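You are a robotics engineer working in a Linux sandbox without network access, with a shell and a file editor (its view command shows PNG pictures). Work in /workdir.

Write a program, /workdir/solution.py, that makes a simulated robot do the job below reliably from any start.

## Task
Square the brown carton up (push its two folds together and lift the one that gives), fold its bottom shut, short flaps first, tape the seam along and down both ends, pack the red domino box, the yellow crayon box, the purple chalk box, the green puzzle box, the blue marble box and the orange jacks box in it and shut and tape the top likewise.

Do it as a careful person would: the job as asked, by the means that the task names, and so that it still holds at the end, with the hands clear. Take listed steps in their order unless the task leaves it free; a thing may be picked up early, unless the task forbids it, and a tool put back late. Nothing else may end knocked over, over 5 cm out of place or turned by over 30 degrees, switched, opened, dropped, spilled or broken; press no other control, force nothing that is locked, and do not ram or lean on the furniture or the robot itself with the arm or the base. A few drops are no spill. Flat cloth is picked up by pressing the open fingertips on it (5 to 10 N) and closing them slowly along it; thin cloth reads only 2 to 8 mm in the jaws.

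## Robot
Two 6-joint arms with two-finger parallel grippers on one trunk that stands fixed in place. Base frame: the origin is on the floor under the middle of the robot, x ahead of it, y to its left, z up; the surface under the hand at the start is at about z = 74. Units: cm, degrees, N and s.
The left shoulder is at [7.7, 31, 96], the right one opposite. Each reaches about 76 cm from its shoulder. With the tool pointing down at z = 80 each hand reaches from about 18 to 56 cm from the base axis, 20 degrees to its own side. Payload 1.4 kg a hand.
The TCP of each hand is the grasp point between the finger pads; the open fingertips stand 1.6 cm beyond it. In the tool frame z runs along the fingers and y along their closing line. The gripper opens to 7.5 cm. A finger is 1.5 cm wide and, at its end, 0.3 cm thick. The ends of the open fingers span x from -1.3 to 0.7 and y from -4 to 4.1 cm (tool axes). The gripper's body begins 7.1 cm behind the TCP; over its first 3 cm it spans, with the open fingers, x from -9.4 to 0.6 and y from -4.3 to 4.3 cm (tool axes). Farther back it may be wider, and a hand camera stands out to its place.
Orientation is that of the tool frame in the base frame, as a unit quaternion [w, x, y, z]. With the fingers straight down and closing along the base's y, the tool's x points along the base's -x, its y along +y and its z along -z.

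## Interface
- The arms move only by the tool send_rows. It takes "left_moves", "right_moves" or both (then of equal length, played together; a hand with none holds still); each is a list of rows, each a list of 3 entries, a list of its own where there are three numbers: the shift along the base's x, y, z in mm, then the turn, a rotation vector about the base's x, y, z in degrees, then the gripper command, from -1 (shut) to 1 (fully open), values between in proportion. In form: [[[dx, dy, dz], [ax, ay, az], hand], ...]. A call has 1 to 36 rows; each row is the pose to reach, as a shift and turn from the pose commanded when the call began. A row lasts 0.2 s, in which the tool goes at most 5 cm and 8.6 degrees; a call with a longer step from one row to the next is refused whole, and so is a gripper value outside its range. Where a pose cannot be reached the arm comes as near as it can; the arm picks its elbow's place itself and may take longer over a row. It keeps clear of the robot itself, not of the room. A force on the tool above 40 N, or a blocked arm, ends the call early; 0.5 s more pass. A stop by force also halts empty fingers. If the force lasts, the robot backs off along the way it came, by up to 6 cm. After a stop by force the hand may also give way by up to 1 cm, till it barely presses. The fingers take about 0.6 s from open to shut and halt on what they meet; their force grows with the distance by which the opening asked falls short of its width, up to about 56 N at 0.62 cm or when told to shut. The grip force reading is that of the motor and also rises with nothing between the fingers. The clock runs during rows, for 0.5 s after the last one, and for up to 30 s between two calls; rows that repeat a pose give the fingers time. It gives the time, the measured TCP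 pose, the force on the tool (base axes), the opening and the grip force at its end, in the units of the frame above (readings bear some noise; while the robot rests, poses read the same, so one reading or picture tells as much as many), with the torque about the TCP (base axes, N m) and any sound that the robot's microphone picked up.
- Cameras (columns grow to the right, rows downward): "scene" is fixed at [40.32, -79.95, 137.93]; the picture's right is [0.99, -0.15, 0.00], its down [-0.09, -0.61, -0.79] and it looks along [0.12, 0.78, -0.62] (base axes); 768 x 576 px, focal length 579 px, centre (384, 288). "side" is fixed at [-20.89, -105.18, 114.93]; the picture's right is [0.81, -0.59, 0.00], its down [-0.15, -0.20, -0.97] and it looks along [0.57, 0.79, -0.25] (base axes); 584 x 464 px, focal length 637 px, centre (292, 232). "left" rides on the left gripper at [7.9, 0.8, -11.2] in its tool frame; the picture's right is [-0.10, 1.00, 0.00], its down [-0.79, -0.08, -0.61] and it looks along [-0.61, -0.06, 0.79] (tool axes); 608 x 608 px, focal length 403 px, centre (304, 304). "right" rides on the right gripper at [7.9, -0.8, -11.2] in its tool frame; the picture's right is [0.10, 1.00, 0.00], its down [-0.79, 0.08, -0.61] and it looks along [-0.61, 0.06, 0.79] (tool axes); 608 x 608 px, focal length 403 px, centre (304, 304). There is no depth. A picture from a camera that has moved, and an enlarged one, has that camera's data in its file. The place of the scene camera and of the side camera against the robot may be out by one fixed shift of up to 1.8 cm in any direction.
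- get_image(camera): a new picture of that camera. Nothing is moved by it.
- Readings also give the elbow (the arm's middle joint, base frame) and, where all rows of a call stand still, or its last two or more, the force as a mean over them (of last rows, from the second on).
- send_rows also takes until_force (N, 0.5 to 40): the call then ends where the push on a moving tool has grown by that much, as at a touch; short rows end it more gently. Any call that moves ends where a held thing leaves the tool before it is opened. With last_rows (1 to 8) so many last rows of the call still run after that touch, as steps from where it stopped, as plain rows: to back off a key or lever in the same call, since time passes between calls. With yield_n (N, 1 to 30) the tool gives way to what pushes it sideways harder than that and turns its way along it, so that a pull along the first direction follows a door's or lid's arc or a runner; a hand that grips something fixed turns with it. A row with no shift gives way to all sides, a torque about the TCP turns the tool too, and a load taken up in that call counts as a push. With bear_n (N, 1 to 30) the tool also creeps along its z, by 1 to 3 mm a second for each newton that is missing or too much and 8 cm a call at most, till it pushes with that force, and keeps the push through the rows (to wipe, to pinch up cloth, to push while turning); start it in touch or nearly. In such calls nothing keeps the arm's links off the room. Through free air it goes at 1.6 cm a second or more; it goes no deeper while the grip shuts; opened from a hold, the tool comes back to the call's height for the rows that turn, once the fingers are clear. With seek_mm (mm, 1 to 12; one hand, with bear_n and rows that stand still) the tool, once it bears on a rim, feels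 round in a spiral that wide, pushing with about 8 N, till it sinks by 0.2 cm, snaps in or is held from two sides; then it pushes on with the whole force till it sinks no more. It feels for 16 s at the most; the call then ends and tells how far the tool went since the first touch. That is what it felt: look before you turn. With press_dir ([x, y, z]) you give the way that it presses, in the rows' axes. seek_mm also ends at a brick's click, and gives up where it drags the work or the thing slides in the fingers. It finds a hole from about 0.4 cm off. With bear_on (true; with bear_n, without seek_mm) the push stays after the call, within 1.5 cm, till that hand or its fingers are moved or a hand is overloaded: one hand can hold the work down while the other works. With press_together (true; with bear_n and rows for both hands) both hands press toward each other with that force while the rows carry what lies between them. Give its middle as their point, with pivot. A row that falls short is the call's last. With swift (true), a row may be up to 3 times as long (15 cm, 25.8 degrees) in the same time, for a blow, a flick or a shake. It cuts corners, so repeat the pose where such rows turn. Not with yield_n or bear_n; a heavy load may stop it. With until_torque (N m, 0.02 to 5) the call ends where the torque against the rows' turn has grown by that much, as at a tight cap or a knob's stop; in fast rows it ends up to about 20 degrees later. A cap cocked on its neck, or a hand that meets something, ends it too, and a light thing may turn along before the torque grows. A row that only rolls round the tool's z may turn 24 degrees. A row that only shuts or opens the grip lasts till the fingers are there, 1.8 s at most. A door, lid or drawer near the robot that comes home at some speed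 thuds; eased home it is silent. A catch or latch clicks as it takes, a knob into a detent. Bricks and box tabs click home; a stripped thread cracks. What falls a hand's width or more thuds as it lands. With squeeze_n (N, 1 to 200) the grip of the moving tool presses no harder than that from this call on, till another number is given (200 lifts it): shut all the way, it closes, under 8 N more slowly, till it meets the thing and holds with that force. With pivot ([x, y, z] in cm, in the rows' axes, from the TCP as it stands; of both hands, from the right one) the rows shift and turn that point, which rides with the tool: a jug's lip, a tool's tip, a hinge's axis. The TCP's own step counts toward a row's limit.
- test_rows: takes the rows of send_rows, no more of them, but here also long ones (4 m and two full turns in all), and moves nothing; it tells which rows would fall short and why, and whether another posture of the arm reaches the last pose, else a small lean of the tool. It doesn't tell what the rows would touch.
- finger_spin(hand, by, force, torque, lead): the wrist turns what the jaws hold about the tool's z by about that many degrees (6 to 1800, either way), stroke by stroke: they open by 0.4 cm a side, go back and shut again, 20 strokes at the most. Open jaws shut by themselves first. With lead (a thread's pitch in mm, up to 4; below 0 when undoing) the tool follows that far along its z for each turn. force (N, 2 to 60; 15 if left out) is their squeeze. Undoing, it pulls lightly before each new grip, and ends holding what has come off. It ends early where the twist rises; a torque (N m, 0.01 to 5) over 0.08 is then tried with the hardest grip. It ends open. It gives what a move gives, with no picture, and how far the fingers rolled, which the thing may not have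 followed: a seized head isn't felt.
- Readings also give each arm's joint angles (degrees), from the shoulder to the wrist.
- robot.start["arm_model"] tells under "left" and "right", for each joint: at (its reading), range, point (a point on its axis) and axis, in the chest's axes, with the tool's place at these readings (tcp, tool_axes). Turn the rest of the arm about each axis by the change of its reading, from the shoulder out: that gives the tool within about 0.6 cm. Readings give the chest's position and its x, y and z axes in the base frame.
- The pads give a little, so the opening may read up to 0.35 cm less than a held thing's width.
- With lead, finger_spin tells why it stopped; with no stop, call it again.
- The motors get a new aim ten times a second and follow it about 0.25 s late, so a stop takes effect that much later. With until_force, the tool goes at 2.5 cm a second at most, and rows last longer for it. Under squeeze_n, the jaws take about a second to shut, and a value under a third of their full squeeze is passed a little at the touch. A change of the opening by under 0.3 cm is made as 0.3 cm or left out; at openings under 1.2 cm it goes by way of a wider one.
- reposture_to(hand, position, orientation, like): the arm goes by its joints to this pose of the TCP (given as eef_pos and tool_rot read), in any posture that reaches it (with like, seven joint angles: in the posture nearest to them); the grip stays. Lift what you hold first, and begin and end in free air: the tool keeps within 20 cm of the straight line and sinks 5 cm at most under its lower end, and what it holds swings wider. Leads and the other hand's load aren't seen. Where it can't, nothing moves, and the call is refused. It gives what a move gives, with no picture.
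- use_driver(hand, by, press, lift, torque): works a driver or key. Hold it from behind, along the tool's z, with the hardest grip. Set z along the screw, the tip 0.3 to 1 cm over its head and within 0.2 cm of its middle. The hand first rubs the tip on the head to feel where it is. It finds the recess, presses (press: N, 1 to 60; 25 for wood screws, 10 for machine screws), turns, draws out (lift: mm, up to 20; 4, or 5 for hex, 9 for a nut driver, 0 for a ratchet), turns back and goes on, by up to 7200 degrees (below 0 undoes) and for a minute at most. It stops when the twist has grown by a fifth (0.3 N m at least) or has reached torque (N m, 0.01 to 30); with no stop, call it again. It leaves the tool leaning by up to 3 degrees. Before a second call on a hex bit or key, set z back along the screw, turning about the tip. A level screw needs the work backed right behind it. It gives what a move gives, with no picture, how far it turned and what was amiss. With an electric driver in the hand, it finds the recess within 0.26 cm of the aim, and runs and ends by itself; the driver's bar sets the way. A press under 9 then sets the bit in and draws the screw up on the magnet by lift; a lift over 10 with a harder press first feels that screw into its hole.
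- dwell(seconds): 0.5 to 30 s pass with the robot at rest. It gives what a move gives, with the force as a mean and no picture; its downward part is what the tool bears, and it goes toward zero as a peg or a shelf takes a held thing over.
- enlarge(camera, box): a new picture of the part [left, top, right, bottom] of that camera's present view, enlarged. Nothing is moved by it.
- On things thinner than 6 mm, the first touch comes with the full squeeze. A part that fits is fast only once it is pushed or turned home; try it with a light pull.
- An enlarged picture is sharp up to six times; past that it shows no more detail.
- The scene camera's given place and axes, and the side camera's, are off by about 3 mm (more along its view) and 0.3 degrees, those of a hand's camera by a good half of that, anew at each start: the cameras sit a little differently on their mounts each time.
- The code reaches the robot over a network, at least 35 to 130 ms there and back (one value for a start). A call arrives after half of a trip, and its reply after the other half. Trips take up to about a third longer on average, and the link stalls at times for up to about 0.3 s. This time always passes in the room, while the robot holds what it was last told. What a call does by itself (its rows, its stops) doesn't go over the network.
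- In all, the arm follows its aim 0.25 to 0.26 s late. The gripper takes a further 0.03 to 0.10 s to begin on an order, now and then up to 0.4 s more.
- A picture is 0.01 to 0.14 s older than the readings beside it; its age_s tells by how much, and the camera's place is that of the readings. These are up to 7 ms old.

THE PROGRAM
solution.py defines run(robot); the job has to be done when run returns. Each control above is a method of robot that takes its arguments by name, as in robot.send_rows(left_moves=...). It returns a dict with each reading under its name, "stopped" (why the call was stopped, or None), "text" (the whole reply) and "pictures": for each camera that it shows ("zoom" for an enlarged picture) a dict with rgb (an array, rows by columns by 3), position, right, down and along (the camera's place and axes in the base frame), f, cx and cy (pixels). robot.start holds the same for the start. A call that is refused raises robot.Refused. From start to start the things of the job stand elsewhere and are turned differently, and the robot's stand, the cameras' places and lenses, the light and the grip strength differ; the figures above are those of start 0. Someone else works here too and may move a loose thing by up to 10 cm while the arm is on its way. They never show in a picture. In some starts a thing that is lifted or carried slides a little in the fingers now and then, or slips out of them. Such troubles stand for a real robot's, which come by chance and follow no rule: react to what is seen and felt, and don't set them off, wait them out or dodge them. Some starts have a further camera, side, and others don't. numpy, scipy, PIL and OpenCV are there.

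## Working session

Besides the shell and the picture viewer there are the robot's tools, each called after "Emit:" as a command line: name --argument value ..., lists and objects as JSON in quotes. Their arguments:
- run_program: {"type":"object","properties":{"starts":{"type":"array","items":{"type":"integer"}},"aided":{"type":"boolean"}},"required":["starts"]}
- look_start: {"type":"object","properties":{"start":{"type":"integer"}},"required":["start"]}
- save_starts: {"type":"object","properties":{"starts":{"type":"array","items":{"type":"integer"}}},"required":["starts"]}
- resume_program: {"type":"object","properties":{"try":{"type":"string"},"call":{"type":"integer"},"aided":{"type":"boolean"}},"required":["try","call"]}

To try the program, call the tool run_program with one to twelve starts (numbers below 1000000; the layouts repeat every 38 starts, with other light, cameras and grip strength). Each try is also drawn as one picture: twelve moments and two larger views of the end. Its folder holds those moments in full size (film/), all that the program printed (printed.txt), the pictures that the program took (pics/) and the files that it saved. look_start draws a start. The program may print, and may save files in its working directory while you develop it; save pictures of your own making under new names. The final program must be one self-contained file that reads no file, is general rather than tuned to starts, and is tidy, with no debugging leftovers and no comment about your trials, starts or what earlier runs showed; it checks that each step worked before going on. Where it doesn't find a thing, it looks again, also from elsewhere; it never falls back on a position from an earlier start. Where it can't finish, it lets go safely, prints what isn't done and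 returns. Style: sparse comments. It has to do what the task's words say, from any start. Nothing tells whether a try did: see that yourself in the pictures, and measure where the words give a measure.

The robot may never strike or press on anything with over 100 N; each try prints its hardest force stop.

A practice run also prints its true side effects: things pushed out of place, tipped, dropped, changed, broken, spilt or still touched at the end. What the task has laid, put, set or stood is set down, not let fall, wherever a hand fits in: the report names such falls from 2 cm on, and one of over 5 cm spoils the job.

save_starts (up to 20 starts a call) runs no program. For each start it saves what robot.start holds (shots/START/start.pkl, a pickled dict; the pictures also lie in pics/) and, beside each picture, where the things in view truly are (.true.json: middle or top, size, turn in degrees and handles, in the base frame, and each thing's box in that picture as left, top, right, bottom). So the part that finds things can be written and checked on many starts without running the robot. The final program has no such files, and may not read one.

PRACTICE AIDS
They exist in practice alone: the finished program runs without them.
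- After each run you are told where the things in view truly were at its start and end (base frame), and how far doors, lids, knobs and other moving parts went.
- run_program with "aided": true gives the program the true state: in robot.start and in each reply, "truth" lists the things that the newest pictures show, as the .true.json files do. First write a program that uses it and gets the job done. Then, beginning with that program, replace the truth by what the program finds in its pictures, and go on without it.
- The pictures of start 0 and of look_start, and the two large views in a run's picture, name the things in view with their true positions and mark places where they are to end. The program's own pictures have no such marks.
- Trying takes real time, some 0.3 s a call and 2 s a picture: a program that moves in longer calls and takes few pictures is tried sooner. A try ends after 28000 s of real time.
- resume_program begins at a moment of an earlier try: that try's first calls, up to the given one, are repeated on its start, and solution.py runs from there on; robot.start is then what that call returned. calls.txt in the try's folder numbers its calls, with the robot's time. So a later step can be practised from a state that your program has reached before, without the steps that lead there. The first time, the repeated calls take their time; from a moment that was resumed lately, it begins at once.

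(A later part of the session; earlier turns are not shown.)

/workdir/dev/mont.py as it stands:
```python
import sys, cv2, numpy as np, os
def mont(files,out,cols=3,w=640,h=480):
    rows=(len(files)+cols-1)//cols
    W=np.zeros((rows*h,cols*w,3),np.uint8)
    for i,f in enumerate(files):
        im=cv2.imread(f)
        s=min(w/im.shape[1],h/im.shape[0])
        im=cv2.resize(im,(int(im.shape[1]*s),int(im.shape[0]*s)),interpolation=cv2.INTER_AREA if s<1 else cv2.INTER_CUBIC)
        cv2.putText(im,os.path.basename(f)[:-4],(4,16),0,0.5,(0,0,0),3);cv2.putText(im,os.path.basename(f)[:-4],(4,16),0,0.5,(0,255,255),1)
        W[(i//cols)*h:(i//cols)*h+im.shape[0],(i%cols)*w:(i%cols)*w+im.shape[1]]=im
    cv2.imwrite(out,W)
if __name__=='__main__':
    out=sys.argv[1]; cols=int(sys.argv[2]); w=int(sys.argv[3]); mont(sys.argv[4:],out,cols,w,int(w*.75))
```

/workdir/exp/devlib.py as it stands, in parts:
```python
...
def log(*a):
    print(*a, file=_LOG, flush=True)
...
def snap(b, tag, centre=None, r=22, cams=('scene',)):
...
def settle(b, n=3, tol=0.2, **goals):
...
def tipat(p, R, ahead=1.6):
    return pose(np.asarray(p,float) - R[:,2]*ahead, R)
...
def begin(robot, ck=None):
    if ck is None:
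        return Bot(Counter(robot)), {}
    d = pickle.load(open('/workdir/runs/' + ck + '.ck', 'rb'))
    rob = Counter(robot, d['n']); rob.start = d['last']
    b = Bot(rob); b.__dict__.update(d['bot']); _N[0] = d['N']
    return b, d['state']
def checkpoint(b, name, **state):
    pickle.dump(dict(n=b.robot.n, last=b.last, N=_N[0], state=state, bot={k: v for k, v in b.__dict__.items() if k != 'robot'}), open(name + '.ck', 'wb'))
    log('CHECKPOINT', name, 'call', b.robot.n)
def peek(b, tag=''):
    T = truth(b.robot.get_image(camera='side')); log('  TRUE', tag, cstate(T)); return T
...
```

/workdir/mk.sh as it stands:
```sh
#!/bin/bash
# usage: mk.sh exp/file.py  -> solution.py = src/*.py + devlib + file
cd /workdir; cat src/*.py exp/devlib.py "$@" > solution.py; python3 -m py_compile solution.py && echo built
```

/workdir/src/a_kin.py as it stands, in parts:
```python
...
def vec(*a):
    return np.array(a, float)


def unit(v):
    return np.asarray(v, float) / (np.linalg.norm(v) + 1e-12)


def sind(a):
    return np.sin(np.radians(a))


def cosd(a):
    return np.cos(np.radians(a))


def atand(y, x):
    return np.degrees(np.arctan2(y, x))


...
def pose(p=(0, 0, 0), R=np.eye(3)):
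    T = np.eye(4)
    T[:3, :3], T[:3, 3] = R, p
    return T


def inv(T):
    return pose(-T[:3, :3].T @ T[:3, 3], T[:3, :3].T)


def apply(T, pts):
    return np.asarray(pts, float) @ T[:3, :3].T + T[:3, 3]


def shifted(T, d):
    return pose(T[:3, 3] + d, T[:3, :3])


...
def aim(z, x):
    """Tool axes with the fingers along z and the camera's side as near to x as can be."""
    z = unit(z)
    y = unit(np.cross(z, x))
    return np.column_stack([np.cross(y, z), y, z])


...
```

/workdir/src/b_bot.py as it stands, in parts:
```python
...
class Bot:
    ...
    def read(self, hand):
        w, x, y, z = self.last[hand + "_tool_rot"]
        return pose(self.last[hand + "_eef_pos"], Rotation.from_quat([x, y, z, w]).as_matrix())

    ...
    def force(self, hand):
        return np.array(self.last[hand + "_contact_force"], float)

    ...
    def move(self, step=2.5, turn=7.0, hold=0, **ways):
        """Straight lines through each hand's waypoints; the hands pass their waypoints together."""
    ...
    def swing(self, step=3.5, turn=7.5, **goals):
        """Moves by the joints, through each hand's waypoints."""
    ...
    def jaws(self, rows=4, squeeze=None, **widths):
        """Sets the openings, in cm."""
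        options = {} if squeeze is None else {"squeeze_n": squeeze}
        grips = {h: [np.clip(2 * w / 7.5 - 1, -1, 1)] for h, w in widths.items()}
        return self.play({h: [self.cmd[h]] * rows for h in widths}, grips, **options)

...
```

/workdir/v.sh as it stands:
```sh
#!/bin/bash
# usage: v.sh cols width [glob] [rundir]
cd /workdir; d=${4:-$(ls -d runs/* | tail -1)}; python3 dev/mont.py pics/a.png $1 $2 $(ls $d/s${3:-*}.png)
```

View /workdir/pics/a.png

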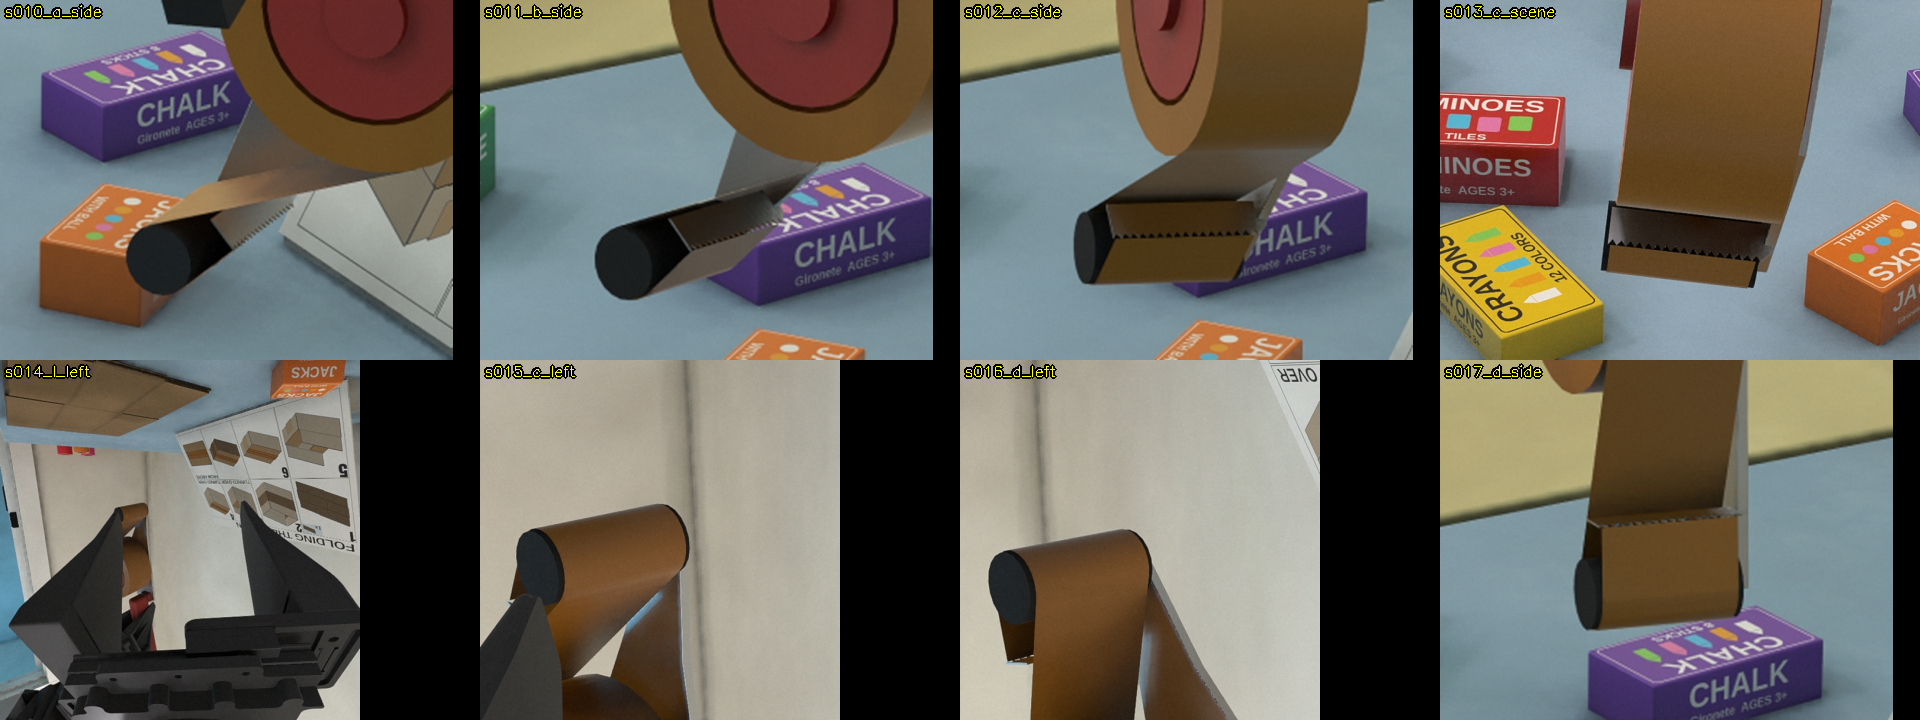

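```bash
cd /workdir && cat > exp/e10.py <<'EOF'
ROLLER=vec(15.0,-5.8,2.9)
def run(robot):
    b,st=begin(robot,'015_start8/up'); hold=st['hold']
    s=vec(0,1,0); p0=vec(45.5,-41,76.5)
    def tool(d,z,phi):
        a=-Z*cosd(phi)+s*sind(phi); c=-np.cross(s,Z)
        R=np.column_stack([a,np.cross(c,a),c]); return pose(p0+s*d+Z*z-R@ROLLER,R)@hold
    def rep(tag):
        G=b.read('right')@inv(hold); r=apply(G,ROLLER)-p0
        log(f"[{b.last['clock']}] {tag} roller d {r@s:.1f} z {r[2]:.2f} phi {atand(G[:3,0]@s,-G[2,0]):.0f} F{b.force('right')} M{b.last['right_wrist_torque']}", [l for l in b.last['text'].split('\n') if not l.startswith(('left_','right_','clock','chest'))])
    RL=aim(-Z*cosd(20)+unit(vec(1,-1,0))*sind(20), -unit(vec(1,-1,0)))
    b.jaws(left=0); b.swing(left=tipat((43,-10,80),RL),right=tool(0,8,0)); b.move(left=tipat((43,-10,73),RL),step=1)
    settle(b,right=tool(0,3,-10)); rep('above')
    Rb=b.cmd['right'][:3,:3]@b.read('right')[:3,:3].T; db=b.cmd['right'][:3,3]-b.read('right')[:3,3]
    checkpoint(b,'over',hold=hold,Rb=Rb,db=db)
    def go(d,z,phi,**k):
        T=tool(d,z,phi); b.move(right=pose(T[:3,3]+db,Rb@T[:3,:3]),**k)
    for z in (0,-2,-4,-5): go(0,z,-10,step=.7); rep(f'z{z}')
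    V=lambda tag,d: snap(b,tag,p0+s*d+Z*2,r=12,cams=('side',))
    V('down',0)
    for d in (4,8,12,16): go(d,-5,-20,step=1,turn=3); rep(f'd{d}')
    V('run',8)
    checkpoint(b,'run',hold=hold,Rb=Rb,db=db)
    for z in (0,3,6): go(18,z,-20,step=1); rep('up'); V('up',12)
    log(list(peek(b)))
EOF
./mk.sh exp/e10.py
```

```text
built
```

Emit:
resume_program --try "015_start8" --call 44 --aided true

```text
start 8: the program ran to its end; ended at 85 s after 24 calls; force stops 0; side effects: post carton left is still touched; post gun is still touched; picture: runs/018_start8/film.png
truly, at the start (base frame, cm): brown carton middle [43.2, -19.4, 74.2], turned -92.0 degrees; red domino box middle [41.5, 15.8, 75.7], turned -13.0 degrees; brown carton inside top [39.2, -19.3, 81.8], turned -92.0 degrees; yellow crayon box middle [42.1, 4.5, 75.1], turned 111.0 degrees; purple chalk box middle [69.0, 16.5, 75.3], turned -173.0 degrees; green puzzle box middle [57.2, 28.9, 75.8], turned 40.0 degrees; blue marble box middle [37.2, 27.4, 75.8], turned -57.0 degrees; orange jacks box middle [59.5, 2.6, 75.5], turned -144.0 degrees; brown carton left bottom flap middle [35.3, -15.7, 74.8], turned to 0.0 degrees (shut 90.0, open 0.0); brown carton front bottom flap middle [34.8, -19.1, 74.2], turned to 0.0 degrees (shut 90.0, open 0.0); brown carton left wall middle [43.3, -15.9, 74.8], turned to 2.0 degrees (shut 90.0, open 0.0); brown carton back bottom flap middle [34.3, -34.1, 75.1], turned to 0.0 degrees (shut 90.0, open 0.0); brown carton back wall middle [42.7, -34.4, 75.1], turned to 178.0 degrees (shut 90.0, open 0.0); brown carton left top flap middle [51.3, -16.2, 74.8], turned to 0.0 degrees (shut 90.0, open 0.0); brown carton front top flap middle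 [51.6, -19.7, 74.2], turned to 0.0 degrees (shut 90.0, open 0.0); brown carton right bottom flap middle [34.6, -37.7, 74.4], turned to -0.0 degrees (shut 90.0, open 0.0)
truly, at the end (base frame, cm): red domino box middle [41.5, 15.8, 75.7], turned -13.0 degrees; brown carton inside top [39.3, -19.3, 81.8], turned -92.0 degrees; yellow crayon box middle [42.1, 4.5, 75.1], turned 111.0 degrees; purple chalk box middle [69.0, 16.5, 75.3], turned -173.0 degrees; green puzzle box middle [57.2, 28.9, 75.8], turned 40.0 degrees; blue marble box middle [37.2, 27.4, 75.8], turned -57.0 degrees; orange jacks box middle [59.5, 2.6, 75.5], turned -144.0 degrees; brown carton left wall middle [43.4, -15.9, 74.8], turned to 2.0 degrees (shut 90.0, open 0.0); red tape gun middle [45.3, -23.8, 98.2], turned -89.0 degrees; brown carton left bottom flap middle [35.4, -15.7, 74.8], turned to 0.0 degrees (shut 90.0, open 0.0); brown carton left top flap middle [51.3, -16.2, 74.8], turned to 0.0 degrees (shut 90.0, open 0.0); brown carton front bottom flap middle [34.9, -19.2, 74.2], turned to 0.0 degrees (shut 90.0, open 0.0); brown carton front top flap middle [51.6, -19.8, 74.2], turned to 0.0 degrees (shut 90.0, open 0.0); brown carton back wall middle [42.7, -34.4, 75.1], turned to 178.0 degrees (shut 90.0, open 0.0); brown carton back bottom flap middle [34.3, -34.1, 75.1], turned to 0.0 degrees (shut 90.0, open 0.0); brown carton back top flap middle [51.1, -34.7, 75.1], turned to 0.0 degrees (shut 90.0, open 0.0)
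truly, parts that move: brown carton left bottom flap turns from 90 (shut) to 0 (open) degrees: 0 at the start, 0 to 0 on the way, 0 at the end; brown carton front bottom flap turns from 90 (shut) to 0 (open) degrees: 0 at the start, 0 to 0 on the way, 0 at the end; brown carton left wall turns from 90 (shut) to 0 (open) degrees: 2 at the start, 2 to 2 on the way, 2 at the end; brown carton back bottom flap turns from 90 (shut) to 0 (open) degrees: 0 at the start, 0 to 0 on the way, 0 at the end; brown carton back wall turns from 90 (shut) to 0 (open) degrees: 178 at the start, 178 to 178 on the way, 178 at the end; brown carton left top flap turns from 90 (shut) to 0 (open) degrees: 0 at the start, 0 to 0 on the way, 0 at the end; brown carton front top flap turns from 90 (shut) to 0 (open) degrees: 0 at the start, 0 to 0 on the way, 0 at the end; brown carton right bottom flap turns from 90 (shut) to 0 (open) degrees: -0 at the start, -0 to -0 on the way, -0 at the end
```

```bash
cd /workdir && grep -v TRUE runs/018_start8/log.txt | cut -c1-250 | head -40 && ./v.sh 3 600
```

```text
[68.2] above roller d -1.0 z 3.16 phi -12 F[ 4.7 -2.9 -3.7] M[0.11, -0.04, 0.0] ["right joints allow a turn about the tool's z of: [130.0, -100.0]"]
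CHECKPOINT over call 50
[69.9] z0 roller d 0.2 z 1.03 phi -10 F[-0.7 -2.1 -0.5] M[0.16, 0.07, -0.04] ["right joints allow a turn about the tool's z of: [130.0, -100.0]"]
[71.1] z-2 roller d -0.0 z -0.38 phi -11 F[-0.5 -1.6  0.7] M[0.12, 0.05, -0.02] ["right joints allow a turn about the tool's z of: [130.0, -100.0]"]
[72.3] z-4 roller d -0.8 z -0.34 phi -12 F[-0.2 -0.2  3. ] M[0.15, 0.21, -0.01] ["right joints allow a turn about the tool's z of: [130.0, -100.0]"]
[73.3] z-5 roller d -1.2 z -0.35 phi -13 F[-1.  -1.7  3.3] M[0.12, 0.2, -0.03] ["right joints allow a turn about the tool's z of: [130.0, -100.0]"]
[75.8] d4 roller d 3.2 z -0.41 phi -23 F[ 4.4 -1.6 -0.3] M[-0.01, -0.01, 0.04] ["right joints allow a turn about the tool's z of: [140.0, -90.0]"]
[77.2] d8 roller d 6.7 z -0.48 phi -23 F[-0.2 -1.  -0.2] M[-0.05, -0.13, 0.1] ["right joints allow a turn about the tool's z of: [140.0, -90.0]"]
[78.6] d12 roller d 10.4 z -0.55 phi -24 F[-2.9 -2.1  1.1] M[-0.14, -0.09, 0.07] ["right joints allow a turn about the tool's z of: [130.0, -90.0]"]
[80.0] d16 roller d 14.6 z -0.56 phi -24 F[-4.1 -3.2  0.1] M[-0.1, -0.04, 0.08] ["right joints allow a turn about the tool's z of: [110.0, -20.0]"]
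CHECKPOINT run call 61
[81.9] up roller d 16.3 z 0.65 phi -25 F[-0.2 -0.7 -7. ] M[0.21, -0.11, 0.08] ["right joints allow a turn about the tool's z of: [80.0, -30.0]"]
[83.2] up roller d 16.4 z 3.63 phi -25 F[ 0.2 -0.7 -7.8] M[0.26, -0.13, 0.07] ["right joints allow a turn about the tool's z of: [130.0, -50.0]"]
[84.6] up roller d 16.5 z 6.51 phi -25 F[-0.4 -1.2 -7.2] M[0.25, -0.1, 0.08] ["right joints allow a turn about the tool's z of: [130.0, -100.0]"]
['red domino box', 'brown carton inside', 'yellow crayon box', 'purple chalk box', 'green puzzle box', 'blue marble box', 'orange jacks box', 'brown carton left wall', 'red tape gun', 'brown carton left bottom flap', 'brown carton left top flap', 'br
```

View /workdir/pics/a.png

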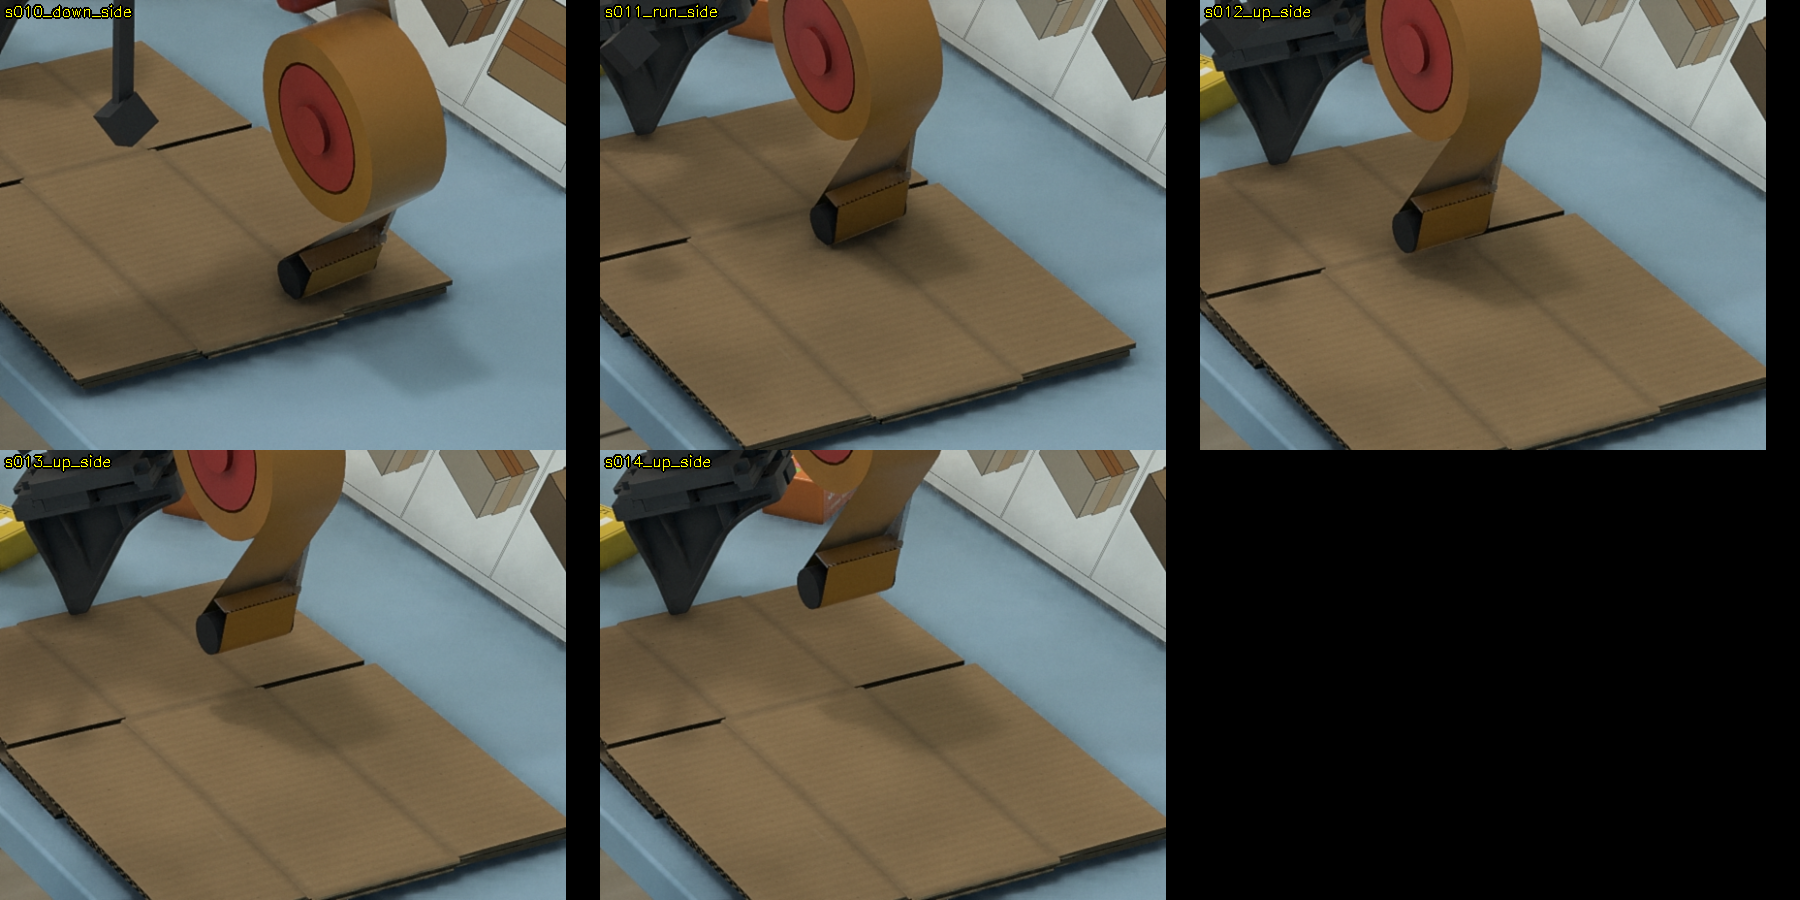

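```bash
cd /workdir && cat > exp/e11.py <<'EOF'
ROLLER=vec(15.0,-5.8,2.9)
def run(robot):
    b,st=begin(robot,'018_start8/over'); hold,Rb,db=st['hold'],st['Rb'],st['db']
    s=vec(0,1,0)
    def tool(p,phi):
        a=-Z*cosd(phi)+s*sind(phi); c=-np.cross(s,Z)
        R=np.column_stack([a,np.cross(c,a),c]); T=pose(p-R@ROLLER,R)@hold; return pose(T[:3,3]+db,Rb@T[:3,:3])
    def rep(tag):
        G=b.read('right')@inv(hold); r=apply(G,ROLLER)
        log(f"[{b.last['clock']}] {tag} roller {r.round(1)} phi {atand(G[:3,0]@s,-G[2,0]):.0f} roll {np.degrees(G[2,2]):.0f} F{b.force('right')}", [l for l in b.last['text'].split('\n') if not l.startswith(('left_','right','clock','chest'))])
    for name,p,phi,dz,d in (('hard',(45,-40),-10,-10,8),('tail',(45,-35),36,-4,8),('flap',(51,-40),-10,-8,8),('rev',(45,-32),-10,-8,-8),('low',(45,-41),-50,-4,6)):
        p=vec(*p,76.5)
        b.move(right=tool(p+Z*4,phi)); b.move(right=tool(p+Z*dz,phi),step=1,hold=5); rep(name)
        b.move(right=tool(p+Z*dz+s*d,phi),step=.6); rep(name)
        b.move(right=tool(p+Z*4+s*d,phi),step=1); rep(name)
        snap(b,name,p+Z*2+s*d/2,r=12,cams=('side',))
    b.move(left=shifted(b.cmd['left'],Z*8)); b.move(left=shifted(b.cmd['left'],vec(-5,25,5)))
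    for name,p,phi,dz,d in (('lwall',(45,-17),-10,-8,6),):
        p=vec(*p,76.5)
        b.move(right=tool(p+Z*4,phi)); b.move(right=tool(p+Z*dz,phi),step=1,hold=5); rep(name)
        b.move(right=tool(p+Z*dz+s*d,phi),step=.6); rep(name)
        b.move(right=tool(p+Z*4+s*d,phi),step=1); rep(name)
        snap(b,name,p+Z*2+s*d/2,r=12,cams=('side',))
EOF
./mk.sh exp/e11.py
```

```text
built
```

Emit:
resume_program --try "018_start8" --call 50

```text
start 8: the program ran to its end; ended at 140 s after 33 calls; force stops 0; side effects: post gun is still touched; picture: runs/019_start8/film.png
truly, at the start (base frame, cm): brown carton middle [43.2, -19.4, 74.2], turned -92.0 degrees; red domino box middle [41.5, 15.8, 75.7], turned -13.0 degrees; brown carton inside top [39.2, -19.3, 81.8], turned -92.0 degrees; yellow crayon box middle [42.1, 4.5, 75.1], turned 111.0 degrees; purple chalk box middle [69.0, 16.5, 75.3], turned -173.0 degrees; green puzzle box middle [57.2, 28.9, 75.8], turned 40.0 degrees; blue marble box middle [37.2, 27.4, 75.8], turned -57.0 degrees; orange jacks box middle [59.5, 2.6, 75.5], turned -144.0 degrees; brown carton left bottom flap middle [35.3, -15.7, 74.8], turned to 0.0 degrees (shut 90.0, open 0.0); brown carton front bottom flap middle [34.8, -19.1, 74.2], turned to 0.0 degrees (shut 90.0, open 0.0); brown carton left wall middle [43.3, -15.9, 74.8], turned to 2.0 degrees (shut 90.0, open 0.0); brown carton back bottom flap middle [34.3, -34.1, 75.1], turned to 0.0 degrees (shut 90.0, open 0.0); brown carton back wall middle [42.7, -34.4, 75.1], turned to 178.0 degrees (shut 90.0, open 0.0); brown carton left top flap middle [51.3, -16.2, 74.8], turned to 0.0 degrees (shut 90.0, open 0.0); brown carton front top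 flap middle [51.6, -19.7, 74.2], turned to 0.0 degrees (shut 90.0, open 0.0); brown carton right bottom flap middle [34.6, -37.7, 74.4], turned to -0.0 degrees (shut 90.0, open 0.0)
truly, at the end (base frame, cm): red domino box middle [41.5, 15.8, 75.7], turned -13.0 degrees; brown carton inside top [39.3, -19.3, 81.8], turned -92.0 degrees; yellow crayon box middle [42.1, 4.5, 75.1], turned 111.0 degrees; purple chalk box middle [69.0, 16.5, 75.3], turned -173.0 degrees; green puzzle box middle [57.2, 28.9, 75.8], turned 40.0 degrees; blue marble box middle [37.2, 27.4, 75.8], turned -57.0 degrees; orange jacks box middle [59.5, 2.6, 75.5], turned -144.0 degrees; red tape gun middle [45.3, -14.3, 97.2], turned -84.0 degrees; brown carton left wall middle [43.4, -16.0, 74.8], turned to 2.0 degrees (shut 90.0, open 0.0); brown carton left top flap middle [51.4, -16.3, 74.8], turned to 0.3 degrees (shut 90.0, open 0.0); brown carton front top flap middle [51.7, -19.8, 74.2], turned to 0.0 degrees (shut 90.0, open 0.0); brown carton left bottom flap middle [35.4, -15.7, 74.8], turned to 0.0 degrees (shut 90.0, open 0.0); brown carton front bottom flap middle [34.9, -19.2, 74.2], turned to 0.0 degrees (shut 90.0, open 0.0); brown carton back wall middle [42.7, -34.5, 75.1], turned to 178.0 degrees (shut 90.0, open 0.0); brown carton back top flap middle [51.1, -34.8, 75.1], turned to 0.4 degrees (shut 90.0, open 0.0); leaflet middle [77.1, -17.5, 87.3], turned -89.0 degrees
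truly, parts that move: brown carton left bottom flap turns from 90 (shut) to 0 (open) degrees: 0 at the start, 0 to 0 on the way, 0 at the end; brown carton front bottom flap turns from 90 (shut) to 0 (open) degrees: 0 at the start, 0 to 0 on the way, 0 at the end; brown carton left wall turns from 90 (shut) to 0 (open) degrees: 2 at the start, 2 to 2 on the way, 2 at the end; brown carton back bottom flap turns from 90 (shut) to 0 (open) degrees: 0 at the start, 0 to 0 on the way, 0 at the end; brown carton back wall turns from 90 (shut) to 0 (open) degrees: 178 at the start, 178 to 178 on the way, 178 at the end; brown carton left top flap turns from 90 (shut) to 0 (open) degrees: 0 at the start, 0 to 0.3 on the way, 0.3 at the end; brown carton front top flap turns from 90 (shut) to 0 (open) degrees: 0 at the start, 0 to 0 on the way, 0 at the end; brown carton right bottom flap turns from 90 (shut) to 0 (open) degrees: -0 at the start, -0 to -0 on the way, -0 at the end
```

```bash
cd /workdir && grep -v TRUE runs/019_start8/log.txt | cut -c1-250 | head -40 && ./v.sh 3 500
```

```text
[73.5] hard roller [ 52.6 -42.6  76.2] phi -16 roll -16 F[-0.7 -1.2  6.7] []
[76.9] hard roller [ 53.2 -34.5  76.2] phi -16 roll -17 F[ 1.9 -1.8  1.8] []
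[80.3] hard roller [ 44.4 -33.   80.1] phi -13 roll 0 F[ 0.9 -0.8 -7. ] []
[86.0] tail roller [ 46.9 -34.5  76.5] phi 37 roll -5 F[-0.1  0.3  2.9] []
[89.4] tail roller [ 46.6 -26.3  76.5] phi 38 roll -5 F[ 1.6 -2.6  0. ] []
[91.6] tail roller [ 45.4 -26.6  81.3] phi 35 roll -2 F[-0.8 -0.1 -7.3] []
[97.8] flap roller [ 56.6 -41.3  76.2] phi -14 roll -12 F[0.3 0.1 6.2] []
[101.2] flap roller [ 57.4 -33.6  76.1] phi -14 roll -13 F[ 4.  -1.7  1.7] []
[104.2] flap roller [ 50.2 -32.7  79.7] phi -12 roll 1 F[-1.6 -1.3 -8.1] []
[109.6] rev roller [ 51.2 -32.7  76.2] phi -13 roll -13 F[-1.5  0.2  6. ] []
[113.0] rev roller [ 51.  -40.6  76.2] phi -14 roll -14 F[-2.9  2.7  5. ] []
[116.0] rev roller [ 44.5 -39.2  80. ] phi -10 roll 0 F[ 0.   0.8 -7.6] []
[121.2] low roller [ 46.3 -41.9  75.6] phi -53 roll -2 F[ 0.8 -1.4  0.9] []
  !! STOP right hand out of reach, approached as far as the arm can: row 5 (row 5: the arm would meet the other arm; short by 0.3 cm and 0.0 degrees)
[122.8] low roller [ 45.9 -39.6  75.6] phi -54 roll -2 F[-2.7 -2.2  0.1] []
  !! STOP right hand out of reach, approached as far as the arm can: row 1 (row 1: the arm would meet the other arm; short by 1.0 cm and 0.0 degrees)
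[123.6] low roller [ 45.9 -39.6  75.6] phi -54 roll -2 F[-1.8 -2.   0.4] []
[134.0] lwall roller [ 50.5 -15.5  76. ] phi -10 roll -11 F[-0.6 -0.1  5. ] []
[136.6] lwall roller [ 50.1 -10.2  75.8] phi -10 roll -11 F[-2.4 -2.8  2. ] []
[139.7] lwall roller [ 46.7 -12.5  82. ] phi -16 roll -4 F[ 0.  -1.1 -8.2] []
```

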